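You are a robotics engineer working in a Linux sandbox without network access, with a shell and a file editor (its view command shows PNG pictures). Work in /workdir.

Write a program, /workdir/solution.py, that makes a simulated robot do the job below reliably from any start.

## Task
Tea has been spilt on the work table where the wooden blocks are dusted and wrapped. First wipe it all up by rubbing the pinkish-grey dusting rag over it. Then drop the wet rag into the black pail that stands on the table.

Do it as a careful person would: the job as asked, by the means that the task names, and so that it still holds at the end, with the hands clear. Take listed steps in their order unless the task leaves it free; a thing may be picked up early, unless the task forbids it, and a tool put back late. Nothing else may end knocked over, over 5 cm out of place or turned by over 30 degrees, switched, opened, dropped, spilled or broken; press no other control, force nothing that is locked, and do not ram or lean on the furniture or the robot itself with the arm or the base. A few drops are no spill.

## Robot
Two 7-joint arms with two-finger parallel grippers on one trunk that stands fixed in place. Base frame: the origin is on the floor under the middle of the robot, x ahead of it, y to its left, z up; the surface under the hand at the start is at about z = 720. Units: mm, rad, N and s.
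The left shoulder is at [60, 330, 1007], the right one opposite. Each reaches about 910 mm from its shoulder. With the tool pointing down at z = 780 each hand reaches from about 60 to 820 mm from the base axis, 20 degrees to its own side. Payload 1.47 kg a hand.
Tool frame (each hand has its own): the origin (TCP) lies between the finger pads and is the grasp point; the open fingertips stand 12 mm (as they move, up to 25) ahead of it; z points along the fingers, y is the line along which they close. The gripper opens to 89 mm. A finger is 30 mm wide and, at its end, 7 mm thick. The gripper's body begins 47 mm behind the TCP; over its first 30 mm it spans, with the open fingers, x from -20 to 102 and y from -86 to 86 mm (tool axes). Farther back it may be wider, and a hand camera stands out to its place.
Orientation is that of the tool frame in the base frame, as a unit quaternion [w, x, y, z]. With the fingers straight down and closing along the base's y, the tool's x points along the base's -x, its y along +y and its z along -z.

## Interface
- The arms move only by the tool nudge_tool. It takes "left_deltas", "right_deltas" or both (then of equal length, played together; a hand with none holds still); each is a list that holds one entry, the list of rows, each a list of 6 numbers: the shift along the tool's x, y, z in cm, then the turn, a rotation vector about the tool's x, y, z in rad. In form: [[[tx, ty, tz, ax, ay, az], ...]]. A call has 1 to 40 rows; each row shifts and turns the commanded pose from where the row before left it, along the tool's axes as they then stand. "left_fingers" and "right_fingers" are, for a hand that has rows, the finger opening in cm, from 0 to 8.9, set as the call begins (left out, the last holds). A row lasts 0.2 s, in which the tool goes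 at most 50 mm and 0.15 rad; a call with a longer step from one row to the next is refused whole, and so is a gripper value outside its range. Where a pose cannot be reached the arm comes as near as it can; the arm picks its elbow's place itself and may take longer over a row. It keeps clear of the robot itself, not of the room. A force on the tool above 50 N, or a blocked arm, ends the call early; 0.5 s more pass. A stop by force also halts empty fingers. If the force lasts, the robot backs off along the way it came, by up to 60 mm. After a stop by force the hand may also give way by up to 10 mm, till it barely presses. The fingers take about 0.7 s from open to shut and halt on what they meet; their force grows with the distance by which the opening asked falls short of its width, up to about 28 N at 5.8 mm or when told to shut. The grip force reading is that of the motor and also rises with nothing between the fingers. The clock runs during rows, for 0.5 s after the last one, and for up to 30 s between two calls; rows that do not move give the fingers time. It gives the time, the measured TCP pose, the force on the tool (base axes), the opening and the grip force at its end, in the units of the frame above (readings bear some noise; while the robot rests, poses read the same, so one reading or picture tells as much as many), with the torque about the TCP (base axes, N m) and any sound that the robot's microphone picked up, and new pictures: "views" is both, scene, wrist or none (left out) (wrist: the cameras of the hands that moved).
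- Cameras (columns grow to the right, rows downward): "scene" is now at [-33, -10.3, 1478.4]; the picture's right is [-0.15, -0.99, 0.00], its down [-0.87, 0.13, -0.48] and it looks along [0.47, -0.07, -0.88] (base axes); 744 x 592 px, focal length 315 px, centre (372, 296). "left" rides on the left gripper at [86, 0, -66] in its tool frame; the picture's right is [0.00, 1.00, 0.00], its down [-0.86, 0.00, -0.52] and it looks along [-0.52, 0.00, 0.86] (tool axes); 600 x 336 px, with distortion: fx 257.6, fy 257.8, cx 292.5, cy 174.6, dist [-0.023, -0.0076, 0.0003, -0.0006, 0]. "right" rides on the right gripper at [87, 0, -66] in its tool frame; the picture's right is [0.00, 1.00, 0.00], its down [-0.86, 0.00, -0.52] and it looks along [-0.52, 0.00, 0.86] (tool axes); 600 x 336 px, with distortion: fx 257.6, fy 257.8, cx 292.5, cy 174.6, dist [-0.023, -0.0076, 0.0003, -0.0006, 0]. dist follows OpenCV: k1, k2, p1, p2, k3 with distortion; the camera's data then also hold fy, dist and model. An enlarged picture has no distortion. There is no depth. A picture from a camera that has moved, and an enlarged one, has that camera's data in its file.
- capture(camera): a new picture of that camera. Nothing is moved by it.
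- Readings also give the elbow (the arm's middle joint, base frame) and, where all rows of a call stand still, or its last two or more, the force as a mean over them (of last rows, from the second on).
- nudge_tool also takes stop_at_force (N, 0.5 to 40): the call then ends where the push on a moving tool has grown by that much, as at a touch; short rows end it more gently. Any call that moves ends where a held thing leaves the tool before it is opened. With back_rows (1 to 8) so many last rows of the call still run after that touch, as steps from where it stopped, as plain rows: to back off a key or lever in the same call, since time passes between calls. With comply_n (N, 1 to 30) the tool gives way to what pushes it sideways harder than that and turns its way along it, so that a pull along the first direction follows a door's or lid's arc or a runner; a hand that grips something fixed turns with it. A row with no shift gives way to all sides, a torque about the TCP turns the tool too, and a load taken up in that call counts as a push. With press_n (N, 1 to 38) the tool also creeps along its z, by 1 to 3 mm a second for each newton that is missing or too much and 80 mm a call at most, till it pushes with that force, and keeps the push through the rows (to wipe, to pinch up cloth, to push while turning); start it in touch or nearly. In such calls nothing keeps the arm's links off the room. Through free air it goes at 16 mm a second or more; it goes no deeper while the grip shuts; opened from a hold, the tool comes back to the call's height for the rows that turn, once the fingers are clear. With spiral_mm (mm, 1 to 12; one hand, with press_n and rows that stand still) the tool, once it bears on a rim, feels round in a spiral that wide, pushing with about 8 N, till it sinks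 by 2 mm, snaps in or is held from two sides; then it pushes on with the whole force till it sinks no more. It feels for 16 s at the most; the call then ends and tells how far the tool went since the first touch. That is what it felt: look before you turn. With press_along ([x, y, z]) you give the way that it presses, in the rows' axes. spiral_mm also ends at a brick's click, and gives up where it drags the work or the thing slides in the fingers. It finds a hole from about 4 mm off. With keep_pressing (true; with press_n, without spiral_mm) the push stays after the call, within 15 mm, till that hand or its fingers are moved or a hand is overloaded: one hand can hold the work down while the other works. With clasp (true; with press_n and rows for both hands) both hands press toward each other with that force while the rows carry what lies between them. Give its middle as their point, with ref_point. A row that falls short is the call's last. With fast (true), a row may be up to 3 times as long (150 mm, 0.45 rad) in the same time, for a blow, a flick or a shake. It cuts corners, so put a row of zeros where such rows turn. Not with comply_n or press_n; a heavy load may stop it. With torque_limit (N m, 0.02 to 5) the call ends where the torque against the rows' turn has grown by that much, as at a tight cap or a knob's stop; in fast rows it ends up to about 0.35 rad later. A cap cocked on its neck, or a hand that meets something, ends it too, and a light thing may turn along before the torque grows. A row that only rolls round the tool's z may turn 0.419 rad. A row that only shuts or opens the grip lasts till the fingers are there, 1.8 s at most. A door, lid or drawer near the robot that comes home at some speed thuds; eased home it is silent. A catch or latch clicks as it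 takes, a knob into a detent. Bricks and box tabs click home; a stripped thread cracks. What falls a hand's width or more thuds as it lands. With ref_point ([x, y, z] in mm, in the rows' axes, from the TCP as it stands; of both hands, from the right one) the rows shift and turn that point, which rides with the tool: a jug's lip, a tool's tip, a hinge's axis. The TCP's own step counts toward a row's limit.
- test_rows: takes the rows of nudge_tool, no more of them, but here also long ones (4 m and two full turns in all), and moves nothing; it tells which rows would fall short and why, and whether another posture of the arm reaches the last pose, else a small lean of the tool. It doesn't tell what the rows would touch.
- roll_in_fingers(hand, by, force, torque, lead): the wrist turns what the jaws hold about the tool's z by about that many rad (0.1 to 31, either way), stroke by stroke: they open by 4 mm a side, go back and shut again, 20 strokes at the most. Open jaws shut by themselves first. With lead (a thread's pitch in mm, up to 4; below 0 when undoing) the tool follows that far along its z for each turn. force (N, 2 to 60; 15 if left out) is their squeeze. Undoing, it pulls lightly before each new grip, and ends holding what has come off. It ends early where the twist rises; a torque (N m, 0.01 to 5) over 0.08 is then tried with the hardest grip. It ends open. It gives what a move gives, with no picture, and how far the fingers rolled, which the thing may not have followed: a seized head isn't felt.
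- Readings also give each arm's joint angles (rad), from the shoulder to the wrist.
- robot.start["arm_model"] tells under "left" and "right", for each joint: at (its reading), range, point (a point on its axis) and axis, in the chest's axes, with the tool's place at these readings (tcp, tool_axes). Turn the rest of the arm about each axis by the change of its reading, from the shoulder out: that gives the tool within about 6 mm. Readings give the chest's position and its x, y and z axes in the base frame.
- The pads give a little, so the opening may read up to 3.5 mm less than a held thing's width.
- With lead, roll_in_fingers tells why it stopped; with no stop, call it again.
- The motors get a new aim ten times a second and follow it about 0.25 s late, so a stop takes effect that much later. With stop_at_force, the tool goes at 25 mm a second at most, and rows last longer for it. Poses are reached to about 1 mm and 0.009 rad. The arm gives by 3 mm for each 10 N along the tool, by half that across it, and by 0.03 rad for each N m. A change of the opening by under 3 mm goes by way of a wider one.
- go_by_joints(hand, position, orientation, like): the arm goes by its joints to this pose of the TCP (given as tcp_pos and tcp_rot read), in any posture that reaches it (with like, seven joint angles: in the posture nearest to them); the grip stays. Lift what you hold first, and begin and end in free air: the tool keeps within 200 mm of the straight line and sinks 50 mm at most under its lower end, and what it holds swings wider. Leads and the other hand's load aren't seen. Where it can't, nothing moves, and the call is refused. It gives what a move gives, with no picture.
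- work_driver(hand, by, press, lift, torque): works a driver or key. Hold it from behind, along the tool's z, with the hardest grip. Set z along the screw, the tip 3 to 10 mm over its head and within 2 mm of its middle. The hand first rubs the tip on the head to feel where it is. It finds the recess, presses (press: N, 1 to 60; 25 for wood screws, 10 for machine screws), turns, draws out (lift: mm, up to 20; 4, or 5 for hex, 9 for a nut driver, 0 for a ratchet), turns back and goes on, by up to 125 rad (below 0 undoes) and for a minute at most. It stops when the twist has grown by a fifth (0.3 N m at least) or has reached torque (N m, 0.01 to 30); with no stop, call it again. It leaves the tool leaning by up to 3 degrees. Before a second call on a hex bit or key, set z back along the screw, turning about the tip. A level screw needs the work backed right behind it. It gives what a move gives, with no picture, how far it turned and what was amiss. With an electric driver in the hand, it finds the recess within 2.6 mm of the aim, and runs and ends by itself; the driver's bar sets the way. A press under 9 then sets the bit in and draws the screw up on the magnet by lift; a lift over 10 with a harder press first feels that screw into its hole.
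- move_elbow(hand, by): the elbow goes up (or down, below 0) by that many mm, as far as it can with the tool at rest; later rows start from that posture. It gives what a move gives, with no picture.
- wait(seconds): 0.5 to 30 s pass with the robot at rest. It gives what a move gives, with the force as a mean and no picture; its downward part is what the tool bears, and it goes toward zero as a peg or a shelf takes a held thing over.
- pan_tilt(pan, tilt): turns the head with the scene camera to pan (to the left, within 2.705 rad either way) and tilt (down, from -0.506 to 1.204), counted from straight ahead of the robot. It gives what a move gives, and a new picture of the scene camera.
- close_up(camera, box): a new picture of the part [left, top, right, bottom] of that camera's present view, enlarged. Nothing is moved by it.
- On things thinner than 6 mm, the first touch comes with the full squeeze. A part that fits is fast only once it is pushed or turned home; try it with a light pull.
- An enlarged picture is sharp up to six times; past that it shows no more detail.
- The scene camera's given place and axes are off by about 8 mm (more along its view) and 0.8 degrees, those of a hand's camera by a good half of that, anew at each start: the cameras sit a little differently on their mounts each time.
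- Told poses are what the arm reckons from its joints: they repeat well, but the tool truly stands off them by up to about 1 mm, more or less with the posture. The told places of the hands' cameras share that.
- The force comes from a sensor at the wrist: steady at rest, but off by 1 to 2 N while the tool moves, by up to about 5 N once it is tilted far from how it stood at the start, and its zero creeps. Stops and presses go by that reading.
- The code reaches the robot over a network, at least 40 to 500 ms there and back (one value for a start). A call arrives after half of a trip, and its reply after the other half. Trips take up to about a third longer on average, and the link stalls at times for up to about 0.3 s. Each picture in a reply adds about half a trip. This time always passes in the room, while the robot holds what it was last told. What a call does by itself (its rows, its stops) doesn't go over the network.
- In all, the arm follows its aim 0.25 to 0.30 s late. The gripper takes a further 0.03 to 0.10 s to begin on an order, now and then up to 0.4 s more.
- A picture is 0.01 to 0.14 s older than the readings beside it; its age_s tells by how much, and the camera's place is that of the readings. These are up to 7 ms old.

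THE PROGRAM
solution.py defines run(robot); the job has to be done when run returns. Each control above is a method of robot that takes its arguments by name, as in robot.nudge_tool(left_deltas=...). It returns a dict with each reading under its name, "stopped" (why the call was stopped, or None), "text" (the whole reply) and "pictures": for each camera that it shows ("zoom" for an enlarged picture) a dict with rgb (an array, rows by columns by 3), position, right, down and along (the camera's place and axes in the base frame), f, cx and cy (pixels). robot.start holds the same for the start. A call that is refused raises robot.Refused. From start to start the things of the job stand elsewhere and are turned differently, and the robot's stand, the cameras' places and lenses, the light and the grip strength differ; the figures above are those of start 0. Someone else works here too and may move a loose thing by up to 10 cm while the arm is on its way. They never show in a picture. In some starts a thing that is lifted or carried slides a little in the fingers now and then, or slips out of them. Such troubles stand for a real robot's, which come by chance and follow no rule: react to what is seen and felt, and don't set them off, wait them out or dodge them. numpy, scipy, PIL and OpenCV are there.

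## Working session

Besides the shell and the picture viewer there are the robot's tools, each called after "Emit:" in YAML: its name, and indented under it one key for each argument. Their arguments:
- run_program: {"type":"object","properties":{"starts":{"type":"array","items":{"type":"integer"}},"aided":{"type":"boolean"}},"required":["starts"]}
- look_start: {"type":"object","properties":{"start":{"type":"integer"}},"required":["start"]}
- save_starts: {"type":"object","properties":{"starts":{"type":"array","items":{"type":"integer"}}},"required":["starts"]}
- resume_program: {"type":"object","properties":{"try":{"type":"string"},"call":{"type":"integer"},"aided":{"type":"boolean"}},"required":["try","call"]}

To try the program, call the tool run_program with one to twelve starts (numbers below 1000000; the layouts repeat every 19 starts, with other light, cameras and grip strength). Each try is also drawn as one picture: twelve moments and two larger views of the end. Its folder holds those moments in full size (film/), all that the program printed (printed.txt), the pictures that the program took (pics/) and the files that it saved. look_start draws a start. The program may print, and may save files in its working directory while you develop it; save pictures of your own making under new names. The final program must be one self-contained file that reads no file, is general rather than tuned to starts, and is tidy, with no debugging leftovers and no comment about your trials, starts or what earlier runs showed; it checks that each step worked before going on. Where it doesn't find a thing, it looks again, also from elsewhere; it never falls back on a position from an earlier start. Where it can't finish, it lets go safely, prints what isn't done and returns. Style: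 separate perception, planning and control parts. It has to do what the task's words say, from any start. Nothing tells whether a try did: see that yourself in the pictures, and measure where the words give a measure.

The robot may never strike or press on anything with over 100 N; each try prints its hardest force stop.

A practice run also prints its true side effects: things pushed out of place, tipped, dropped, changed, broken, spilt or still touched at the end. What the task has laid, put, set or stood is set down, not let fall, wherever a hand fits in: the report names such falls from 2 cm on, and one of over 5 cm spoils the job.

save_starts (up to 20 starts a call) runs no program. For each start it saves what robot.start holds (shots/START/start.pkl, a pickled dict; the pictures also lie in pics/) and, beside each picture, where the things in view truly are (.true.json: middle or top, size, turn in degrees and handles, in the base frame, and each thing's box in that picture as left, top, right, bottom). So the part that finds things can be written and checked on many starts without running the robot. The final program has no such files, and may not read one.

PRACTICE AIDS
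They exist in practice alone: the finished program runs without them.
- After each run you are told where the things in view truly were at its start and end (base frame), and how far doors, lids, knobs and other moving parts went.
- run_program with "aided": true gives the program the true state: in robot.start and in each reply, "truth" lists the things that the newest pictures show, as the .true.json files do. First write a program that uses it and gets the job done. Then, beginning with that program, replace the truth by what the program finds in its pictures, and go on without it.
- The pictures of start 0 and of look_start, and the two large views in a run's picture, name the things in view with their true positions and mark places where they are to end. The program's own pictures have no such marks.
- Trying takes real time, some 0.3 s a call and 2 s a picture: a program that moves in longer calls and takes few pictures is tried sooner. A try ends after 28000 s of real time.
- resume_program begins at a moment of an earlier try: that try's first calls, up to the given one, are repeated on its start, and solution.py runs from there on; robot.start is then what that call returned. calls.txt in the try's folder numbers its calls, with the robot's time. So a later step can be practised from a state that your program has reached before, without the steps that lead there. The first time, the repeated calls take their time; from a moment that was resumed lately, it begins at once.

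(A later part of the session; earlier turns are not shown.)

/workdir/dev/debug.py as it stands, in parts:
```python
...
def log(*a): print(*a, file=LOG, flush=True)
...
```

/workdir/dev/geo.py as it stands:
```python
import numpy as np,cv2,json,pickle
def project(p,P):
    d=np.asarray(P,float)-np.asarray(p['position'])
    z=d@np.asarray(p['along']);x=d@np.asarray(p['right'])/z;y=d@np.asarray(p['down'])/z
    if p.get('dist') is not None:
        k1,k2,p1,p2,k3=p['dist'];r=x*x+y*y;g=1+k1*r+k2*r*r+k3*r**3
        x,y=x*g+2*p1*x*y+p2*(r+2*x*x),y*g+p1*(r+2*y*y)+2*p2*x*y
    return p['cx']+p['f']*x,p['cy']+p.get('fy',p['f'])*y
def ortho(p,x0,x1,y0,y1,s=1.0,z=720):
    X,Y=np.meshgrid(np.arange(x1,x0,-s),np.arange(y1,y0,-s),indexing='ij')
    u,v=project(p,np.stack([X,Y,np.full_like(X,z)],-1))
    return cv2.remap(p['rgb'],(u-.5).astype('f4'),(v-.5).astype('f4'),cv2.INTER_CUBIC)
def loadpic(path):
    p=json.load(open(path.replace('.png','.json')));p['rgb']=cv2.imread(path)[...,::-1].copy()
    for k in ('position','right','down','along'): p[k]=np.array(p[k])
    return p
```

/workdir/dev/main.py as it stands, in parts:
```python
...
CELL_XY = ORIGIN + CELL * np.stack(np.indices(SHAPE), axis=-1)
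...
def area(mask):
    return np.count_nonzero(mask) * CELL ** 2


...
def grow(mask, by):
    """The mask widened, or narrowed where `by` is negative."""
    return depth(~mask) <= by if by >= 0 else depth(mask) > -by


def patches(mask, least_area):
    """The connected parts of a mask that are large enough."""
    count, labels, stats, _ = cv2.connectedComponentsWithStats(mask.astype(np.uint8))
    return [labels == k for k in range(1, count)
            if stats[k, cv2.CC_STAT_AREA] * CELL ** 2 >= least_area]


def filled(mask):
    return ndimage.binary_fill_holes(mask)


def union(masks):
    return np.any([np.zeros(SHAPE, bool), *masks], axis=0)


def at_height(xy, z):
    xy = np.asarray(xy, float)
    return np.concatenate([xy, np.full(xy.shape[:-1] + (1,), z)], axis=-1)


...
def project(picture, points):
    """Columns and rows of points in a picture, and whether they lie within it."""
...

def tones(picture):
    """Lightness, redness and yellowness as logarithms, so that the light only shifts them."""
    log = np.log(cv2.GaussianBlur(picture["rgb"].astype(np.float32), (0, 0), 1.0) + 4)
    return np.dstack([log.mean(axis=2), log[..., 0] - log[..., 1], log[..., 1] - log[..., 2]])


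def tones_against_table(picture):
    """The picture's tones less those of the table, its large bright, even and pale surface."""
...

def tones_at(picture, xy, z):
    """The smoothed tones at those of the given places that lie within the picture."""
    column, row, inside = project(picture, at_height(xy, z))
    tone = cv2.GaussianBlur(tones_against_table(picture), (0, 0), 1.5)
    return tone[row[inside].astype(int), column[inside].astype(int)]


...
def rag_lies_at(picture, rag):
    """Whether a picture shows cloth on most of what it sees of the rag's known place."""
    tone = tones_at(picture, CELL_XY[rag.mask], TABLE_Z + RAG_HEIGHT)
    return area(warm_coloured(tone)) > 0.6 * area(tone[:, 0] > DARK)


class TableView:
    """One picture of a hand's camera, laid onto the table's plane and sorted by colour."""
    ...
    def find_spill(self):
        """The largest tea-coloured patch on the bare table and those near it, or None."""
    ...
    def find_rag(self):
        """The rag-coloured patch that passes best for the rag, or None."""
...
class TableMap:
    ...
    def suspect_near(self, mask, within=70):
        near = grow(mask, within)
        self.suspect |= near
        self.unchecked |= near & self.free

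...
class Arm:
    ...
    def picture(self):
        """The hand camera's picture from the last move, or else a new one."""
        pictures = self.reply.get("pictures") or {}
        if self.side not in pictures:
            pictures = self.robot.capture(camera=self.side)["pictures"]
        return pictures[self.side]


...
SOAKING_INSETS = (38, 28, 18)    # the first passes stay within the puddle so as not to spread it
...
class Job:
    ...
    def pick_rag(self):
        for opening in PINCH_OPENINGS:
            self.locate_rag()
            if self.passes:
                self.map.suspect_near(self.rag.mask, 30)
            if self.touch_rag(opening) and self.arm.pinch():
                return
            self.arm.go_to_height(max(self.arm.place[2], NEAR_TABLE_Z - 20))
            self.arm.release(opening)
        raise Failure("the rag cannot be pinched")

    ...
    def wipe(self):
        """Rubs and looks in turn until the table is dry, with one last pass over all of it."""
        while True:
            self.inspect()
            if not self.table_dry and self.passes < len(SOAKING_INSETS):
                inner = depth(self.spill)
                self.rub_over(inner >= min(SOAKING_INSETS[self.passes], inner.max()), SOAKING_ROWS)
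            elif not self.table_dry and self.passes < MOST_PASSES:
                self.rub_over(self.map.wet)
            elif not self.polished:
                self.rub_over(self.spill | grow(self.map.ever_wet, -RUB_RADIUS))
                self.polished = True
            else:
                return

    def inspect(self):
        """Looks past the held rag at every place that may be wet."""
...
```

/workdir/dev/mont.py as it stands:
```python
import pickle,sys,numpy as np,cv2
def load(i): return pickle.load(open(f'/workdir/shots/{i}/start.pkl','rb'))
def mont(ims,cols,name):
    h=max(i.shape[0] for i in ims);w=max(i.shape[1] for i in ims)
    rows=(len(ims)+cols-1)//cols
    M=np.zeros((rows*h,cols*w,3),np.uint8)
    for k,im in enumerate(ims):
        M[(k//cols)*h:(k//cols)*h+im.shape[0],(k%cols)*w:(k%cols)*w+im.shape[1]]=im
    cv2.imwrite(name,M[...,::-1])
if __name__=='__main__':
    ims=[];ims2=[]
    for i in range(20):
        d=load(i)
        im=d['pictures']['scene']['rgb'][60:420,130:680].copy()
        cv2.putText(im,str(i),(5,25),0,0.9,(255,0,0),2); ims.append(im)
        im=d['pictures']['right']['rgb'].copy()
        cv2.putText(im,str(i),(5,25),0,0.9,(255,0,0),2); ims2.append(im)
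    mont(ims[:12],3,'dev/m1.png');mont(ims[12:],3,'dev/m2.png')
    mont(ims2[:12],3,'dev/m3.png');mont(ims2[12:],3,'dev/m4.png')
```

View /workdir/dev/o.png

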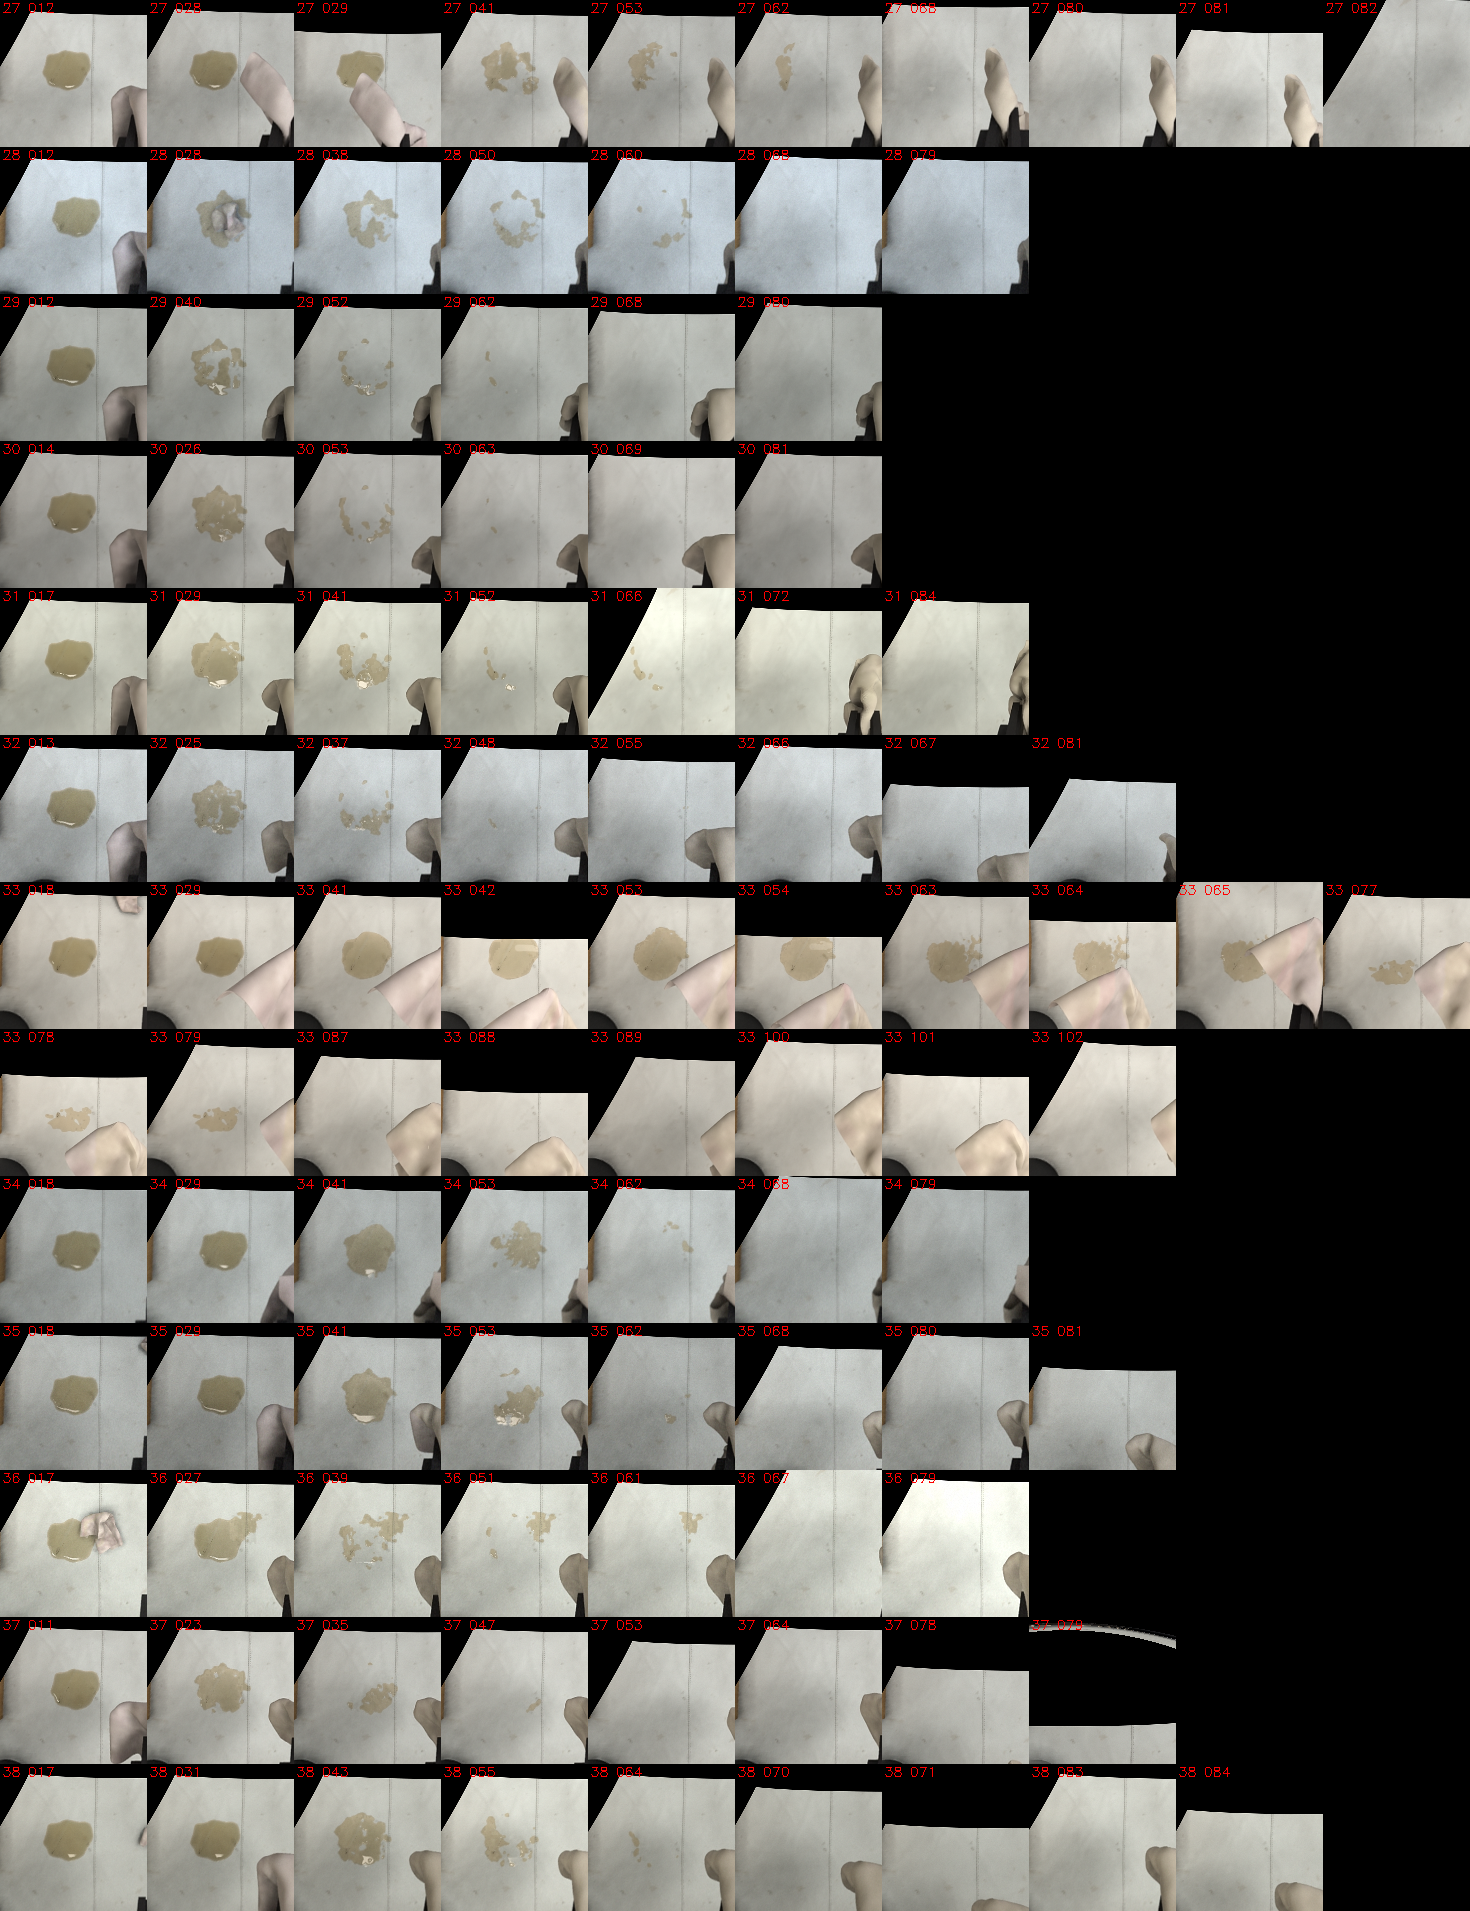

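Emit:
save_starts:
  starts: [40,41,42,43,44,45,46,47,48,49,50,51,52,53,54,55,56,57,58,59]

```text
shots/40: start.pkl, pics/000_scene.true.json, pics/000_right.true.json, pics/000_left.true.json
shots/41: start.pkl, pics/000_scene.true.json, pics/000_right.true.json, pics/000_left.true.json
shots/42: start.pkl, pics/000_scene.true.json, pics/000_right.true.json, pics/000_left.true.json
shots/43: start.pkl, pics/000_scene.true.json, pics/000_right.true.json, pics/000_left.true.json
shots/44: start.pkl, pics/000_scene.true.json, pics/000_right.true.json, pics/000_left.true.json
shots/45: start.pkl, pics/000_scene.true.json, pics/000_right.true.json, pics/000_left.true.json
shots/46: start.pkl, pics/000_scene.true.json, pics/000_right.true.json, pics/000_left.true.json
shots/47: start.pkl, pics/000_scene.true.json, pics/000_right.true.json, pics/000_left.true.json
shots/48: start.pkl, pics/000_scene.true.json, pics/000_right.true.json, pics/000_left.true.json
shots/49: start.pkl, pics/000_scene.true.json, pics/000_right.true.json, pics/000_left.true.json
shots/50: start.pkl, pics/000_scene.true.json, pics/000_right.true.json, pics/000_left.true.json
shots/51: start.pkl, pics/000_scene.true.json, pics/000_right.true.json, pics/000_left.true.json
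shots/52: start.pkl, pics/000_scene.true.json, pics/000_right.true.json, pics/000_left.true.json
shots/53: start.pkl, pics/000_scene.true.json, pics/000_right.true.json, pics/000_left.true.json
shots/54: start.pkl, pics/000_scene.true.json, pics/000_right.true.json, pics/000_left.true.json
shots/55: start.pkl, pics/000_scene.true.json, pics/000_right.true.json, pics/000_left.true.json
shots/56: start.pkl, pics/000_scene.true.json, pics/000_right.true.json, pics/000_left.true.json
shots/57: start.pkl, pics/000_scene.true.json, pics/000_right.true.json, pics/000_left.true.json
shots/58: start.pkl, pics/000_scene.true.json, pics/000_right.true.json, pics/000_left.true.json
shots/59: start.pkl, pics/000_scene.true.json, pics/000_right.true.json, pics/000_left.true.json
```

Emit:
save_starts:
  starts: [60,61,62,63,64,65,66,67,68,69,70,71,72,73,74,75,76,77,78,79]

```text
shots/60: start.pkl, pics/000_scene.true.json, pics/000_right.true.json, pics/000_left.true.json
shots/61: start.pkl, pics/000_scene.true.json, pics/000_right.true.json, pics/000_left.true.json
shots/62: start.pkl, pics/000_scene.true.json, pics/000_right.true.json, pics/000_left.true.json
shots/63: start.pkl, pics/000_scene.true.json, pics/000_right.true.json, pics/000_left.true.json
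shots/64: start.pkl, pics/000_scene.true.json, pics/000_right.true.json, pics/000_left.true.json
shots/65: start.pkl, pics/000_scene.true.json, pics/000_right.true.json, pics/000_left.true.json
shots/66: start.pkl, pics/000_scene.true.json, pics/000_right.true.json, pics/000_left.true.json
shots/67: start.pkl, pics/000_scene.true.json, pics/000_right.true.json, pics/000_left.true.json
shots/68: start.pkl, pics/000_scene.true.json, pics/000_right.true.json, pics/000_left.true.json
shots/69: start.pkl, pics/000_scene.true.json, pics/000_right.true.json, pics/000_left.true.json
shots/70: start.pkl, pics/000_scene.true.json, pics/000_right.true.json, pics/000_left.true.json
shots/71: start.pkl, pics/000_scene.true.json, pics/000_right.true.json, pics/000_left.true.json
shots/72: start.pkl, pics/000_scene.true.json, pics/000_right.true.json, pics/000_left.true.json
shots/73: start.pkl, pics/000_scene.true.json, pics/000_right.true.json, pics/000_left.true.json
shots/74: start.pkl, pics/000_scene.true.json, pics/000_right.true.json, pics/000_left.true.json
shots/75: start.pkl, pics/000_scene.true.json, pics/000_right.true.json, pics/000_left.true.json
shots/76: start.pkl, pics/000_scene.true.json, pics/000_right.true.json, pics/000_left.true.json
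shots/77: start.pkl, pics/000_scene.true.json, pics/000_right.true.json, pics/000_left.true.json
shots/78: start.pkl, pics/000_scene.true.json, pics/000_right.true.json, pics/000_left.true.json
shots/79: start.pkl, pics/000_scene.true.json, pics/000_right.true.json, pics/000_left.true.json
```

Emit:
save_starts:
  starts: [80,81,82,83,84,85,86,87,88,89,90,91,92,93,94,95,96,97,98,99]

```text
shots/80: start.pkl, pics/000_scene.true.json, pics/000_right.true.json, pics/000_left.true.json
shots/81: start.pkl, pics/000_scene.true.json, pics/000_right.true.json, pics/000_left.true.json
shots/82: start.pkl, pics/000_scene.true.json, pics/000_right.true.json, pics/000_left.true.json
shots/83: start.pkl, pics/000_scene.true.json, pics/000_right.true.json, pics/000_left.true.json
shots/84: start.pkl, pics/000_scene.true.json, pics/000_right.true.json, pics/000_left.true.json
shots/85: start.pkl, pics/000_scene.true.json, pics/000_right.true.json, pics/000_left.true.json
shots/86: start.pkl, pics/000_scene.true.json, pics/000_right.true.json, pics/000_left.true.json
shots/87: start.pkl, pics/000_scene.true.json, pics/000_right.true.json, pics/000_left.true.json
shots/88: start.pkl, pics/000_scene.true.json, pics/000_right.true.json, pics/000_left.true.json
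shots/89: start.pkl, pics/000_scene.true.json, pics/000_right.true.json, pics/000_left.true.json
shots/90: start.pkl, pics/000_scene.true.json, pics/000_right.true.json, pics/000_left.true.json
shots/91: start.pkl, pics/000_scene.true.json, pics/000_right.true.json, pics/000_left.true.json
shots/92: start.pkl, pics/000_scene.true.json, pics/000_right.true.json, pics/000_left.true.json
shots/93: start.pkl, pics/000_scene.true.json, pics/000_right.true.json, pics/000_left.true.json
shots/94: start.pkl, pics/000_scene.true.json, pics/000_right.true.json, pics/000_left.true.json
shots/95: start.pkl, pics/000_scene.true.json, pics/000_right.true.json, pics/000_left.true.json
shots/96: start.pkl, pics/000_scene.true.json, pics/000_right.true.json, pics/000_left.true.json
shots/97: start.pkl, pics/000_scene.true.json, pics/000_right.true.json, pics/000_left.true.json
shots/98: start.pkl, pics/000_scene.true.json, pics/000_right.true.json, pics/000_left.true.json
shots/99: start.pkl, pics/000_scene.true.json, pics/000_right.true.json, pics/000_left.true.json
```

```bash
cd /workdir/dev && python - <<'EOF'
s=open('main.py').read()
a='''            if self.passes:
                self.map.suspect_near(self.rag.mask, 30)'''
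assert a in s
s=s.replace(a,'''            if self.passes or (self.rag.mask & self.spill).any():
                self.map.suspect_near(self.rag.mask, 30)''')
open('main.py','w').write(s)
EOF
time python t1.py
```

```text
48 left rag (array([ 642., -369.]), np.float64(2688.0)) [ 674. -344.]
48 left spill [(array([ 601., -189.]), np.float64(10172.0)), (array([ 657., -341.]), np.float64(4492.0)), (array([ 623., -402.]), np.float64(384.0))]
scenescore 100 65.0 83.4 99.2
pail 100 0.3 4.2 10.2
pailhead 100 1.5 13.1 30.4
rag 100 1.5 11.0 23.8
spill 100 9776.0 10456.0 11116.0
real	3m9.524s
user	2m40.699s
sys	0m21.085s
```

```bash
cd /workdir/dev && cat > t9.py <<'EOF'
from main import *
from mont import load,mont
import json
np.set_printoptions(precision=3,suppress=True,linewidth=200)
R=[]
for i in range(100):
    d=load(i);T={t['name']:t for t in json.load(open(f'/workdir/shots/{i}/pics/000_right.true.json'))['things']}
    rag=np.array(T['dusting rag']['centre'][:2])
    for c in ('right','left'):
        p=d['pictures'][c]
        f=lambda xy,r: np.median(tones_at(p,CELL_XY[np.linalg.norm(CELL_XY-xy,axis=-1)<r],725),0)
        ref=(tones(p)-tones_against_table(p))[0,0]
        col,row,_=project(p,at_height(rag+[-120,40],720))
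        R.append([i,c=='left',*f(rag,20),*f(rag+[-64,164],30),*f(rag+[-120,40],30),*ref,*p['rgb'][int(row),int(col)]])
R=np.array(R);np.save('R.npy',R)
print(np.percentile(R[:,2:],[0,2,50,98,100],axis=0))
for k in np.argsort(-R[:,4]/R[:,3])[:6]: print(R[k])
for k in np.argsort(R[:,3])[:4]: print(R[k])
for k in np.argsort(R[:,4])[:4]: print(R[k])
ks=list(np.argsort(-R[:,4]/R[:,3])[:3])+list(np.argsort(R[:,3])[:2])+list(np.argsort(R[:,4])[:1])
mont([load(int(R[k,0]))['pictures']['left' if R[k,1] else 'right']['rgb'] for k in ks],3,'o.png')
EOF
python t9.py
```

```text
[[ -1.004   0.026   0.015  -0.645   0.064   0.169  -1.784  -0.017  -0.047   4.961  -0.102  -0.044  23.     24.     24.   ]
 [ -0.258   0.07    0.018  -0.338   0.066   0.186   0.005  -0.007  -0.01    5.038  -0.073  -0.019 154.98  156.92  148.96 ]
 [ -0.144   0.073   0.024  -0.293   0.073   0.214   0.055  -0.003  -0.004   5.216  -0.005   0.033 191.    191.5   187.   ]
 [ -0.064   0.077   0.03   -0.24    0.085   0.238   0.09    0.001   0.004   5.422   0.051   0.087 242.18  239.    231.06 ]
 [  0.033   0.08    0.069  -0.191   0.088   0.244   0.13    0.002   0.005   5.55    0.193   0.141 255.    255.    255.   ]]
[ 48.      1.     -0.039   0.026   0.069  -0.2     0.073   0.244   0.003  -0.     -0.002   5.55    0.      0.002 255.    255.    255.   ]
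[ 89.      1.     -0.19    0.074   0.033  -0.334   0.082   0.234   0.005  -0.002  -0.003   5.025  -0.004   0.057 153.    153.    147.   ]
[ 56.      0.     -0.134   0.071   0.031  -0.317   0.077   0.232   0.047  -0.002   0.004   5.244   0.029   0.054 205.    200.    188.   ]
[ 98.      1.     -0.154   0.07    0.03   -0.265   0.078   0.215   0.048  -0.003   0.002   5.341   0.042   0.09  228.    217.    198.   ]
[  3.      1.     -0.171   0.068   0.029  -0.264   0.07    0.185   0.055  -0.003  -0.002   5.382  -0.009   0.03  227.    230.    224.   ]
[ 79.      1.     -0.131   0.072   0.03   -0.293   0.076   0.227   0.047  -0.003  -0.004   5.182   0.003   0.069 190.    187.    176.   ]
[ 48.      1.     -0.039   0.026   0.069  -0.2     0.073   0.244   0.003  -0.     -0.002   5.55    0.      0.002 255.    255.    255.   ]
[ 78.      1.     -1.004   0.065   0.023  -0.309   0.074   0.224   0.051  -0.003  -0.005   5.252  -0.014   0.044 197.    201.    193.   ]
[  3.      1.     -0.171   0.068   0.029  -0.264   0.07    0.185   0.055  -0.003  -0.002   5.382  -0.009   0.03  227.    230.    224.   ]
[ 16.      1.     -0.124   0.069   0.024  -0.315   0.076   0.218   0.028  -0.001  -0.      5.364  -0.002   0.052 220.    221.    207.   ]
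[  8.      0.     -0.16    0.073   0.015  -0.306   0.069   0.205   0.063  -0.004  -0.009   5.332  -0.088  -0.044 198.    220.    231.   ]
[ 46.      0.     -0.116   0.071   0.017  -0.309   0.073   0.217   0.08   -0.009  -0.013   5.134  -0.038   0.034 175.    183.    180.   ]
[ 35.      0.     -0.131   0.075   0.017  -0.309   0.074   0.223   0.073  -0.007  -0.009   5.158  -0.012   0.03  181.    183.    182.   ]
[ 28.      0.     -0.102   0.071   0.017  -0.301   0.075   0.199   0.064  -0.004  -0.007   5.234  -0.053  -0.029 188.    200.    205.   ]
```

View /workdir/dev/o.png

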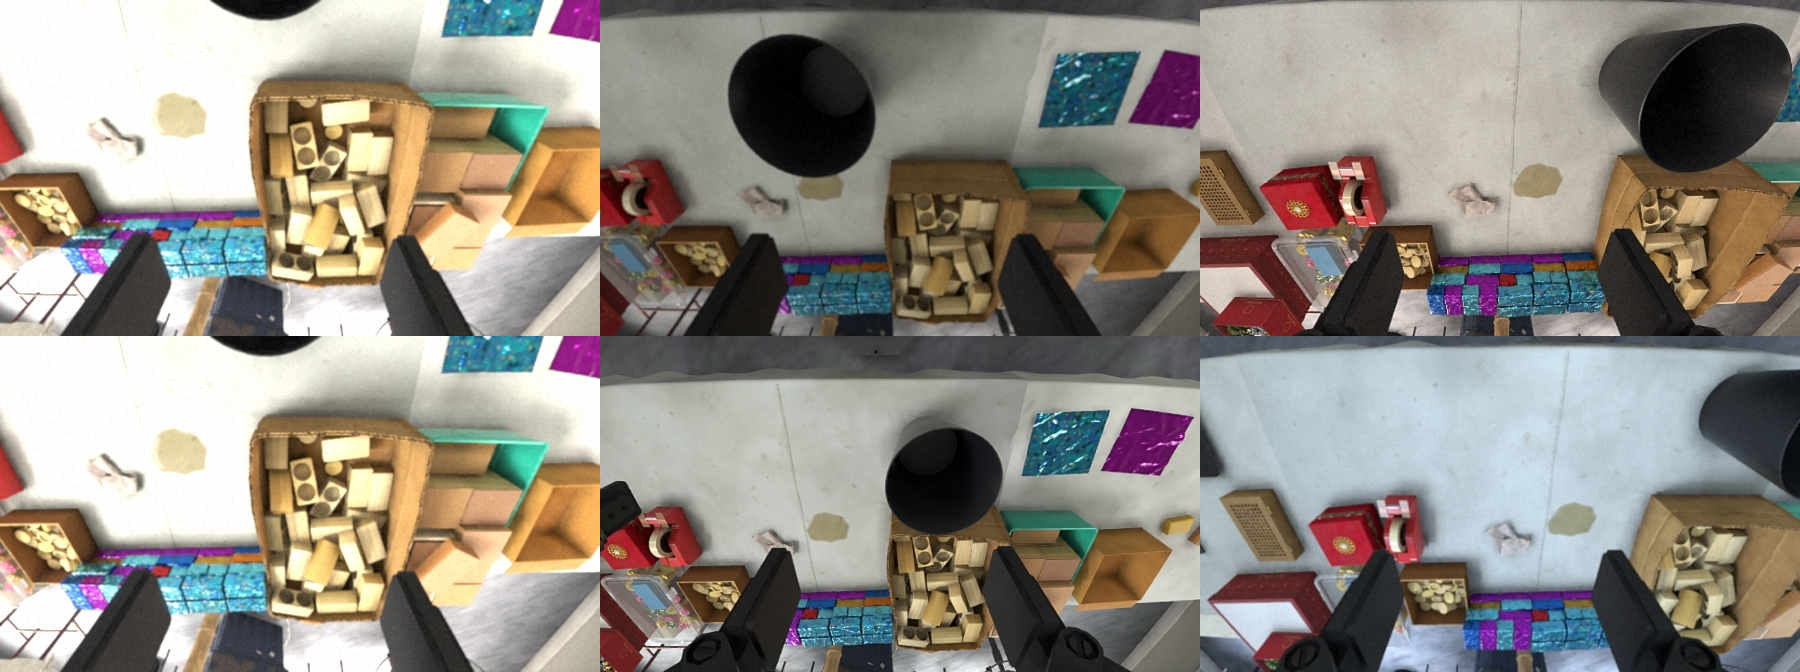

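```bash
cd /workdir/dev && cat > t10.py <<'EOF'
from main import *;from geo import loadpic
import glob,os
np.set_printoptions(precision=0,suppress=True,linewidth=200)
for d in sorted(glob.glob('/workdir/runs/009*')+glob.glob('/workdir/runs/010*')):
    o=[]
    for f in sorted(glob.glob(d+'/pics/*_right.png'))[:13]:
        p=loadpic(f);o.append(int(np.percentile(cv2.blur(p['rgb'],(5,5)).max(2),90)))
    print(d[-7:],o)
R=np.load('R.npy');m=R[:,-3:].max(1);print(np.sort(m)[-16:],R[np.argsort(m)[-16:],:2].T)
EOF
python t10.py
```

```text
start13 [188, 199, 188, 179, 184, 192, 177, 193, 168, 207, 189, 179, 176]
start14 [183, 189, 180, 194, 187, 168, 186, 195, 192, 203, 177, 191, 193]
start19 [174, 170, 156, 170, 188, 180, 169, 165, 184, 191, 181, 172, 172]
start20 [196, 194, 215, 198, 204, 204, 203, 216, 217, 197, 201, 194, 195]
start21 [179, 193, 186, 183, 191, 182, 180, 195, 209, 190, 195, 179, 194]
start22 [162, 171, 160, 164, 166, 191, 171, 155, 182, 171, 152, 177, 154]
start23 [184, 175, 170, 178, 184, 185, 189, 186, 174, 179, 186, 175, 185]
start24 [196, 195, 204, 197, 205, 206, 208, 186, 200, 207, 204, 185, 185]
start25 [176, 189, 199, 178, 187, 197, 192, 199, 218, 183, 187, 177, 180]
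start26 [183, 181, 176, 181, 164, 188, 168, 186, 176, 183, 196, 172, 166]
_start8 [224, 217, 219, 222, 229, 241, 224, 231, 224, 224, 210, 207, 210]
_start9 [181, 197, 172, 188, 177, 192, 207, 187, 187, 192, 187, 189, 187]
start27 [201, 200, 193, 198, 207, 200, 202, 196, 180, 182, 188, 197, 200]
start28 [195, 217, 205, 205, 228, 199, 211, 200, 197, 199, 222, 215, 214]
start29 [184, 172, 178, 190, 173, 180, 191, 174, 187, 176, 174, 174, 181]
start30 [196, 180, 184, 184, 159, 175, 178, 187, 189, 190, 193, 189, 177]
start31 [219, 224, 198, 205, 214, 183, 205, 208, 212, 204, 214, 196, 226]
start32 [182, 203, 197, 199, 214, 209, 195, 210, 207, 207, 215, 198, 189]
start33 [192, 203, 210, 215, 207, 217, 195, 210, 215, 217, 215, 231, 217]
start34 [188, 161, 190, 189, 173, 187, 181, 181, 187, 191, 177, 194, 200]
start35 [180, 173, 189, 185, 181, 170, 179, 180, 176, 170, 185, 189, 173]
start36 [221, 201, 209, 217, 225, 229, 222, 226, 231, 218, 211, 221, 222]
start37 [182, 205, 217, 201, 203, 208, 195, 211, 205, 202, 202, 211, 195]
start38 [195, 184, 199, 183, 196, 192, 185, 181, 180, 196, 193, 218, 192]
[228. 230. 230. 230. 231. 231. 233. 234. 236. 239. 239. 242. 251. 252. 255. 255.] [[18. 93.  3. 43. 80.  8. 31. 16. 47. 48. 43. 27. 72. 24. 48. 37.]
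 [ 0.  1.  1.  0.  0.  0.  1.  0.  1.  0.  1.  1.  1.  1.  1.  1.]]
```

```bash
cd /workdir/dev && cp main.py main_v4.py && python - <<'EOF'
s=open('main.py').read()
def rep(a,b,n=1):
    global s
    assert s.count(a)==n,(s.count(a),a)
    s=s.replace(a,b)
def between(a,b,new):
    global s
    i=s.index(a);j=s.index(b,i) if b else len(s);s=s[:i]+new+s[j:]
between('def tones(picture):','def tones_at','''def tones(logs):
    """Lightness, redness and yellowness from the logarithms of red, green and blue."""
    red, green, blue = np.moveaxis(logs, -1, 0)
    return np.dstack([logs.mean(axis=2), red - green, green - blue])


def tones_against_table(picture):
    """The picture's tones less those of the table, its large bright, even and pale surface."""
    smooth = cv2.GaussianBlur(picture["rgb"].astype(np.float32), (0, 0), 1.0)
    logs, burnt_out = np.log(smooth + 4), smooth > 251
    tone = tones(logs)
    light = tone[..., 0]
    even = cv2.morphologyEx(light, cv2.MORPH_GRADIENT, np.ones((5, 5), np.uint8)) < 0.08
    pale = even & (np.abs(tone[..., 1:]).max(axis=2) < 0.24) & ~burnt_out.any(axis=2)
    if not pale.any():
        pale = np.ones_like(pale)
    logs -= np.median(logs[pale & (light > np.percentile(light[pale], 95) - 0.25)], axis=0)
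    return tones(np.where(burnt_out, logs.max(axis=2, keepdims=True), logs))


''')
rep('''            self.inspect()
            if not self.table_dry and self.passes < len(SOAKING_INSETS):
''','''            self.inspect()
            if not self.table_dry and not self.passes:
                self.spill = filled(grow(grow(self.map.wet, 6), -6))
            if not self.table_dry and self.passes < len(SOAKING_INSETS):
''')
open('main.py','w').write(s)
EOF
cat > t11.py <<'EOF'
import main,main_v4,numpy as np,cv2,json,glob
from geo import loadpic
np.set_printoptions(precision=0,suppress=True,linewidth=200)
for i in (8,14,20,22,24):
    T={t['name']:t for t in json.load(open(f'/workdir/shots/{i}/pics/000_right.true.json'))['things']};rag=np.array(T['dusting rag']['centre'][:2])
    fs=sorted(glob.glob(f'/workdir/runs/009_start{i}/pics/*_right.png'))
    for lev in (130,245,265,285):
        o=[]
        for M in (main_v4,main):
            r0=M.TableView(loadpic(fs[1])).find_rag()
            for k,f in enumerate(fs[:9]):
                p=loadpic(f);g=lev/np.percentile(cv2.blur(p['rgb'],(5,5)).max(2),90);p['rgb']=np.clip(p['rgb']*g,0,255).round().astype('u1')
                if k<2:
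                    v=M.TableView(p);r=v.find_rag();o.append(r and f'{np.linalg.norm(r.centre-rag):.0f}/{M.area(r.mask):.0f}')
                    if k==0: s=v.find_spill();o.append(s is not None and int(M.area(s)))
                elif k<4: o.append(str(M.rag_lies_at(p,r0))[0])
                elif k in (6,8):
                    v=M.TableView(p);o.append(int(M.area(M.union(M.patches(v.tea&(np.linalg.norm(M.CELL_XY-rag-[-64,164],axis=-1)<85),12)))))
            o.append('|')
        print(i,lev,*o)
EOF
python t11.py; python t1.py
```

```text
8 130 12/7880 10108 4/7548 T T 4688 0 | 12/7828 10120 4/7440 T T 4532 0 |
8 245 12/7888 10096 4/7552 T T 4584 0 | 12/7708 10132 4/7420 T T 4448 0 |
8 265 12/7708 9860 4/7508 T T 4068 0 | 13/7520 10048 4/7356 T T 4064 0 |
8 285 726/1036 9008 113/5096 F F 2624 0 | 17/5876 10044 2/6532 T T 3996 0 |
14 130 5/8616 10796 7/8344 T T 6204 0 | 5/8564 10852 7/8428 T T 6128 0 |
14 245 8/7912 10776 8/8400 T T 6232 0 | 9/7792 10768 7/8352 T T 6224 0 |
14 265 14/6444 False 6/8248 T T 6264 0 | 15/6096 10380 5/7816 T T 6236 0 |
14 285 19/6660 10604 3/9824 T T 6764 0 | 16/3184 9876 9/5652 F T 6024 0 |
20 130 13/8128 10508 4/8288 T T 4408 0 | 13/8092 10508 4/8272 T T 4452 0 |
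20 245 13/8076 10536 4/8332 T T 4324 0 | 13/8060 10516 4/8320 T T 4388 0 |
20 265 21/5980 10468 4/8424 T T 4292 0 | 21/5880 10412 4/8212 T T 4220 0 |
20 285 25/5720 10292 6/9092 T T 4980 0 | 32/2412 9864 7/6660 F T 4080 0 |
22 130 3/8596 10928 12/8428 T T 6264 0 | 3/8600 10960 11/8396 T T 6236 0 |
22 245 3/8604 10920 11/8488 T T 6264 0 | 3/8592 10928 11/8456 T T 6288 0 |
22 265 9/6984 10624 11/8388 T T 6404 0 | 9/6620 10448 10/8032 T T 6020 0 |
22 285 15/4892 15252 7/6596 T T 8660 212 | 13/4192 10040 6/5988 F T 5960 0 |
24 130 4/8040 10556 7/8016 T T 5024 0 | 4/8020 10548 7/7936 T T 4988 0 |
24 245 4/8020 10592 7/8024 T T 5028 0 | 4/8064 10572 7/7960 T T 4996 0 |
24 265 8/5676 10548 6/7584 T T 5128 0 | 8/6964 10248 7/7900 T T 4952 0 |
24 285 None 12016 30/1780 F T 4596 0 | 11/4620 9844 4/6848 F T 4816 0 |
48 left rag (array([ 640., -370.]), np.float64(2188.0)) [ 674. -344.]
48 left spill [(array([ 601., -189.]), np.float64(9228.0)), (array([ 672., -307.]), np.float64(248.0))]
scenescore 100 65.0 83.8 99.2
pail 100 0.3 4.2 10.2
pailhead 100 1.2 13.1 30.2
rag 100 1.3 11.0 23.8
spill 100 9776.0 10452.6 11108.0
```

```bash
cd /workdir/dev && sed -n 105,345p main.py
```

```text
def project(picture, points):
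    """Columns and rows of points in a picture, and whether they lie within it."""
    rays = points - np.asarray(picture["position"])
    along = np.maximum(rays @ picture["along"], 1e-3)
    x, y = rays @ picture["right"] / along, rays @ picture["down"] / along
    ahead = x * x + y * y < 3.0
    x, y = x * ahead, y * ahead
    if picture.get("dist") is not None:
        k1, k2, p1, p2, k3 = picture["dist"]
        r2 = x * x + y * y
        gain = 1 + r2 * (k1 + r2 * (k2 + r2 * k3))
        x, y = (x * gain + 2 * p1 * x * y + p2 * (r2 + 2 * x * x),
                y * gain + 2 * p2 * x * y + p1 * (r2 + 2 * y * y))
    column = picture["cx"] + picture["f"] * x
    row = picture["cy"] + picture.get("fy", picture["f"]) * y
    height, width = picture["rgb"].shape[:2]
    return column, row, ahead & (column > 2) & (column < width - 3) & (row > 2) & (row < height - 3)


def tones(logs):
    """Lightness, redness and yellowness from the logarithms of red, green and blue."""
    red, green, blue = np.moveaxis(logs, -1, 0)
    return np.dstack([logs.mean(axis=2), red - green, green - blue])


def tones_against_table(picture):
    """The picture's tones less those of the table, its large bright, even and pale surface."""
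    smooth = cv2.GaussianBlur(picture["rgb"].astype(np.float32), (0, 0), 1.0)
    logs, burnt_out = np.log(smooth + 4), smooth > 251
    tone = tones(logs)
    light = tone[..., 0]
    even = cv2.morphologyEx(light, cv2.MORPH_GRADIENT, np.ones((5, 5), np.uint8)) < 0.08
    pale = even & (np.abs(tone[..., 1:]).max(axis=2) < 0.24) & ~burnt_out.any(axis=2)
    if not pale.any():
        pale = np.ones_like(pale)
    logs -= np.median(logs[pale & (light > np.percentile(light[pale], 95) - 0.25)], axis=0)
    return tones(np.where(burnt_out, logs.max(axis=2, keepdims=True), logs))


def tones_at(picture, xy, z):
    """The smoothed tones at those of the given places that lie within the picture."""
    column, row, inside = project(picture, at_height(xy, z))
    tone = cv2.GaussianBlur(tones_against_table(picture), (0, 0), 1.5)
    return tone[row[inside].astype(int), column[inside].astype(int)]


def rag_coloured(tone):
    """Pinkish grey when dry, beige when wet."""
    light, red, yellow = np.moveaxis(tone, -1, 0)
    return (light > DARK) & (red > 0.04) & (red < 0.17) & (yellow > -0.02) & (yellow < 1.55 * red)


def tea_coloured(tone):
    """Yellowish brown, from a puddle to a faint film or a lamp's glare on it."""
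    light, red, yellow = np.moveaxis(tone, -1, 0)
    return ((light > -0.9) & (red > 0.01) & (red < 0.14)
            & (yellow > 0.05) & (yellow < 0.34) & (yellow > red))


def warm_coloured(tone):
    """Cloth or tea: a soaked rag may take on the colour of either."""
    return rag_coloured(tone) | tea_coloured(tone)


def held_cloth(picture, fingertips):
    """The pixels of a hand's picture that show cloth hanging from its shut fingers."""
    cloth = warm_coloured(tones_against_table(picture)).astype(np.uint8)
    cloth = cv2.morphologyEx(cloth, cv2.MORPH_OPEN, np.ones((5, 5), np.uint8))
    _, labels = cv2.connectedComponents(cloth)
    column, row, _ = project(picture, fingertips)
    rows, columns = np.indices(labels.shape)
    at_fingers = np.hypot(columns - column, np.minimum(rows - row, 0)) < 70
    touching = np.unique(labels[at_fingers])
    return np.isin(labels, touching[touching > 0])


def rag_lies_at(picture, rag):
    """Whether a picture shows cloth on most of what it sees of the rag's known place."""
    tone = tones_at(picture, CELL_XY[rag.mask], TABLE_Z + RAG_HEIGHT)
    return area(warm_coloured(tone)) > 0.6 * area(tone[:, 0] > DARK)


class TableView:
    """One picture of a hand's camera, laid onto the table's plane and sorted by colour."""

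    def __init__(self, picture, covered=None):
        self.camera = np.asarray(picture["position"], float)
        column, row, inside = project(picture, at_height(CELL_XY, TABLE_Z))

        def lay_flat(image):
            return cv2.remap(image.astype(np.float32), column.astype(np.float32),
                             row.astype(np.float32), cv2.INTER_LINEAR)

        tone = tones_against_table(picture)
        hidden = tone[..., 0] < DARK
        if covered is not None:
            hidden |= ndimage.binary_dilation(covered, iterations=8)
        self.tone = lay_flat(tone)
        self.seen = inside & (lay_flat(hidden) < 0.5)
        light, red, yellow = np.moveaxis(self.tone, -1, 0)
        plain = (light > -0.7) & (np.abs(red) < 0.05) & (np.abs(yellow) < 0.06)
        vivid = (np.abs(red - 0.03) > 0.14) | (np.abs(yellow - 0.11) > 0.23)
        self.table = union(patches(self.seen & plain, 4000))
        self.things = union(patches(inside & vivid & (light > -1.4), 300))
        self.tea = self.seen & tea_coloured(self.tone) & ~grow(self.things, 12)

    def border(self, patch):
        return grow(patch, 16) & ~grow(patch, 6) & self.seen

    def share_around(self, patch, surroundings):
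        """The share of a patch's visible border that lies in the given surroundings."""
        border = self.border(patch)
        return area(border & surroundings) / max(area(border), 1.0)

    def find_spill(self):
        """The largest tea-coloured patch on the bare table and those near it, or None."""
        cloth = rag_coloured(self.tone)
        found = [patch for patch in patches(filled(grow(grow(self.tea, -3), 3)), 150)
                 if area(patch & self.tea & ~cloth) > 0.3 * area(patch)
                 and self.share_around(patch, self.table) > 0.5
                 and self.share_around(patch, self.table | cloth) > 0.9]
        if area(union(found)) < 500:
            return None
        near = grow(max(found, key=area), 150)
        return union(patch for patch in found if (patch & near).any())

    def rag_likeness(self, patch):
        """How well a patch passes for the rag lying on the table or in the tea; 0 for not."""
        light, red, _ = np.median(self.tone[patch], axis=0)
        if area(patch) > 30000 or depth(patch).max() < 10 or red < 0.055 or light > 0.05:
            return 0.0
        bare = self.border(patch) & self.table
        if area(bare) > 500 and red < np.median(self.tone[bare][:, 1]) + 0.04:
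            return 0.0
        share = self.share_around(patch, self.table | self.tea)
        return area(patch) * max(0.0, share - 0.6)

    def find_rag(self):
        """The rag-coloured patch that passes best for the rag, or None."""
        cloth = self.seen & rag_coloured(self.tone) & ~grow(self.things, 6)
        found = patches(grow(grow(grow(cloth, -3), 9), -6), 1000)
        scores = [self.rag_likeness(patch) for patch in found]
        if max(scores, default=0.0) == 0.0:
            return None
        best = filled(found[np.argmax(scores)])
        parallax = RAG_HEIGHT / (self.camera[2] - TABLE_Z) * (self.camera[:2] - middle(best))
        return Rag(middle(best) + parallax, mask_of(CELL_XY[best] + parallax))


class TableMap:
    """What is known of the table: where nothing stands, and where it is wet."""

    def __init__(self):
        self.free = np.zeros(SHAPE, bool)
        self.wet = np.zeros(SHAPE, bool)
        self.ever_wet = np.zeros(SHAPE, bool)
        self.suspect = np.zeros(SHAPE, bool)     # where tea may have got to
        self.unchecked = np.zeros(SHAPE, bool)   # suspect, and not seen since

    def suspect_near(self, mask, within=70):
        near = grow(mask, within)
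        self.suspect |= near
        self.unchecked |= near & self.free

    def add_free(self, view, rag=None):
        flat = view.table | (warm_coloured(view.tone) & view.seen & ~view.things & self.suspect)
        if rag is not None:
            flat = flat | grow(rag.mask, 10)
        self.free = np.where(grow(view.seen, -6), flat, self.free | flat)

    def add_wet(self, view):
        tea = union(patches(view.tea & self.suspect, 12))
        self.wet = np.where(view.seen, tea, self.wet)
        self.ever_wet |= self.wet
        self.unchecked &= ~view.seen

    def clearance(self, pail):
        """Each cell's distance from whatever stands on the table; negative within it."""
        blocked = grow(grow(~self.free, -8), 8)
        blocked = union(patches(blocked, 1000))
        blocked |= np.linalg.norm(CELL_XY - pail, axis=-1) < PAIL_RIM_RADIUS + 10
        return depth(~blocked) - depth(blocked)


def pail_outline_scores(picture, tone, centres):
    """How well the picture shows a dark pail's outline for each of the given places."""
    camera = np.asarray(picture["position"], float)
    scale = (camera[2] - TABLE_Z) / (camera[2] - RIM_Z)
    normals = heading(np.linspace(0, 2 * np.pi, 40, endpoint=False))
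    foot = centres[:, None] + PAIL_FOOT_RADIUS * normals
    mouth = camera[:2] + scale * (centres[:, None] - camera[:2])
    rim = mouth + scale * PAIL_RIM_RADIUS * normals
    outline = np.where((((rim - foot) * normals).sum(axis=-1) > 0)[..., None], rim, foot)
    black = ((tone[..., 0] < -0.65) & (np.abs(tone[..., 1:]).max(axis=2) < 0.18)
             | (tone[..., 0] < -1.7))

    def sample(xy):
        column, row, inside = project(picture, at_height(xy, TABLE_Z))
        return black[(row * inside).astype(int), (column * inside).astype(int)] & inside, inside

    score = 0.0
    for margin in (5, 12, 22):
        within, _ = sample(outline - margin * normals)
        without, visible = sample(outline + margin * normals)
        edges = (within & ~without & visible).sum(axis=1)
        score += edges / np.maximum(visible.sum(axis=1), 0.7 * len(normals)) / 3
    hollow, visible = sample((mouth + 2 * rim) / 3)
    return score * np.minimum(1.0, 1.6 * hollow.sum(axis=1) / np.maximum(visible.sum(axis=1), 1))


def find_pail(picture):
    """The place at which a pail best fits a picture taken from well above its rim."""
    tone = tones_against_table(picture)
    steps = np.arange(-20.0, 21.0, 2.0)
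    offsets = np.stack(np.meshgrid(steps, steps), axis=-1).reshape(-1, 2)
    centres = CELL_XY[::7, ::7].reshape(-1, 2)
    centres = centres[np.argmax(pail_outline_scores(picture, tone, centres))] + offsets
    scores = pail_outline_scores(picture, tone, centres)
    return Sighting(scores.max(), centres[scores > scores.max() - 0.04].mean(axis=0))


class PailTracker:
    """Follows the pail's middle. The nearer hand cameras tell how far the head's is off."""

    def __init__(self):
        self.centre = None
        self.head_error = None

    def believes(self, sighting):
        """Near the pail's last place, less of its outline will do."""
        near = self.centre is not None and np.linalg.norm(sighting.centre - self.centre) < 140
        return sighting.score > (0.44 if near else 0.55)

    def update(self, pictures):
        """Takes in pictures by camera name, and tells whether they show the pail."""
        found = {name: find_pail(picture) for name, picture in pictures.items()
                 if picture["position"][2] > RIM_Z + 150}
        found = {name: sighting for name, sighting in found.items() if self.believes(sighting)}
        if not found:
            return False
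        best = max(found.values(), key=lambda sighting: sighting.score)
```

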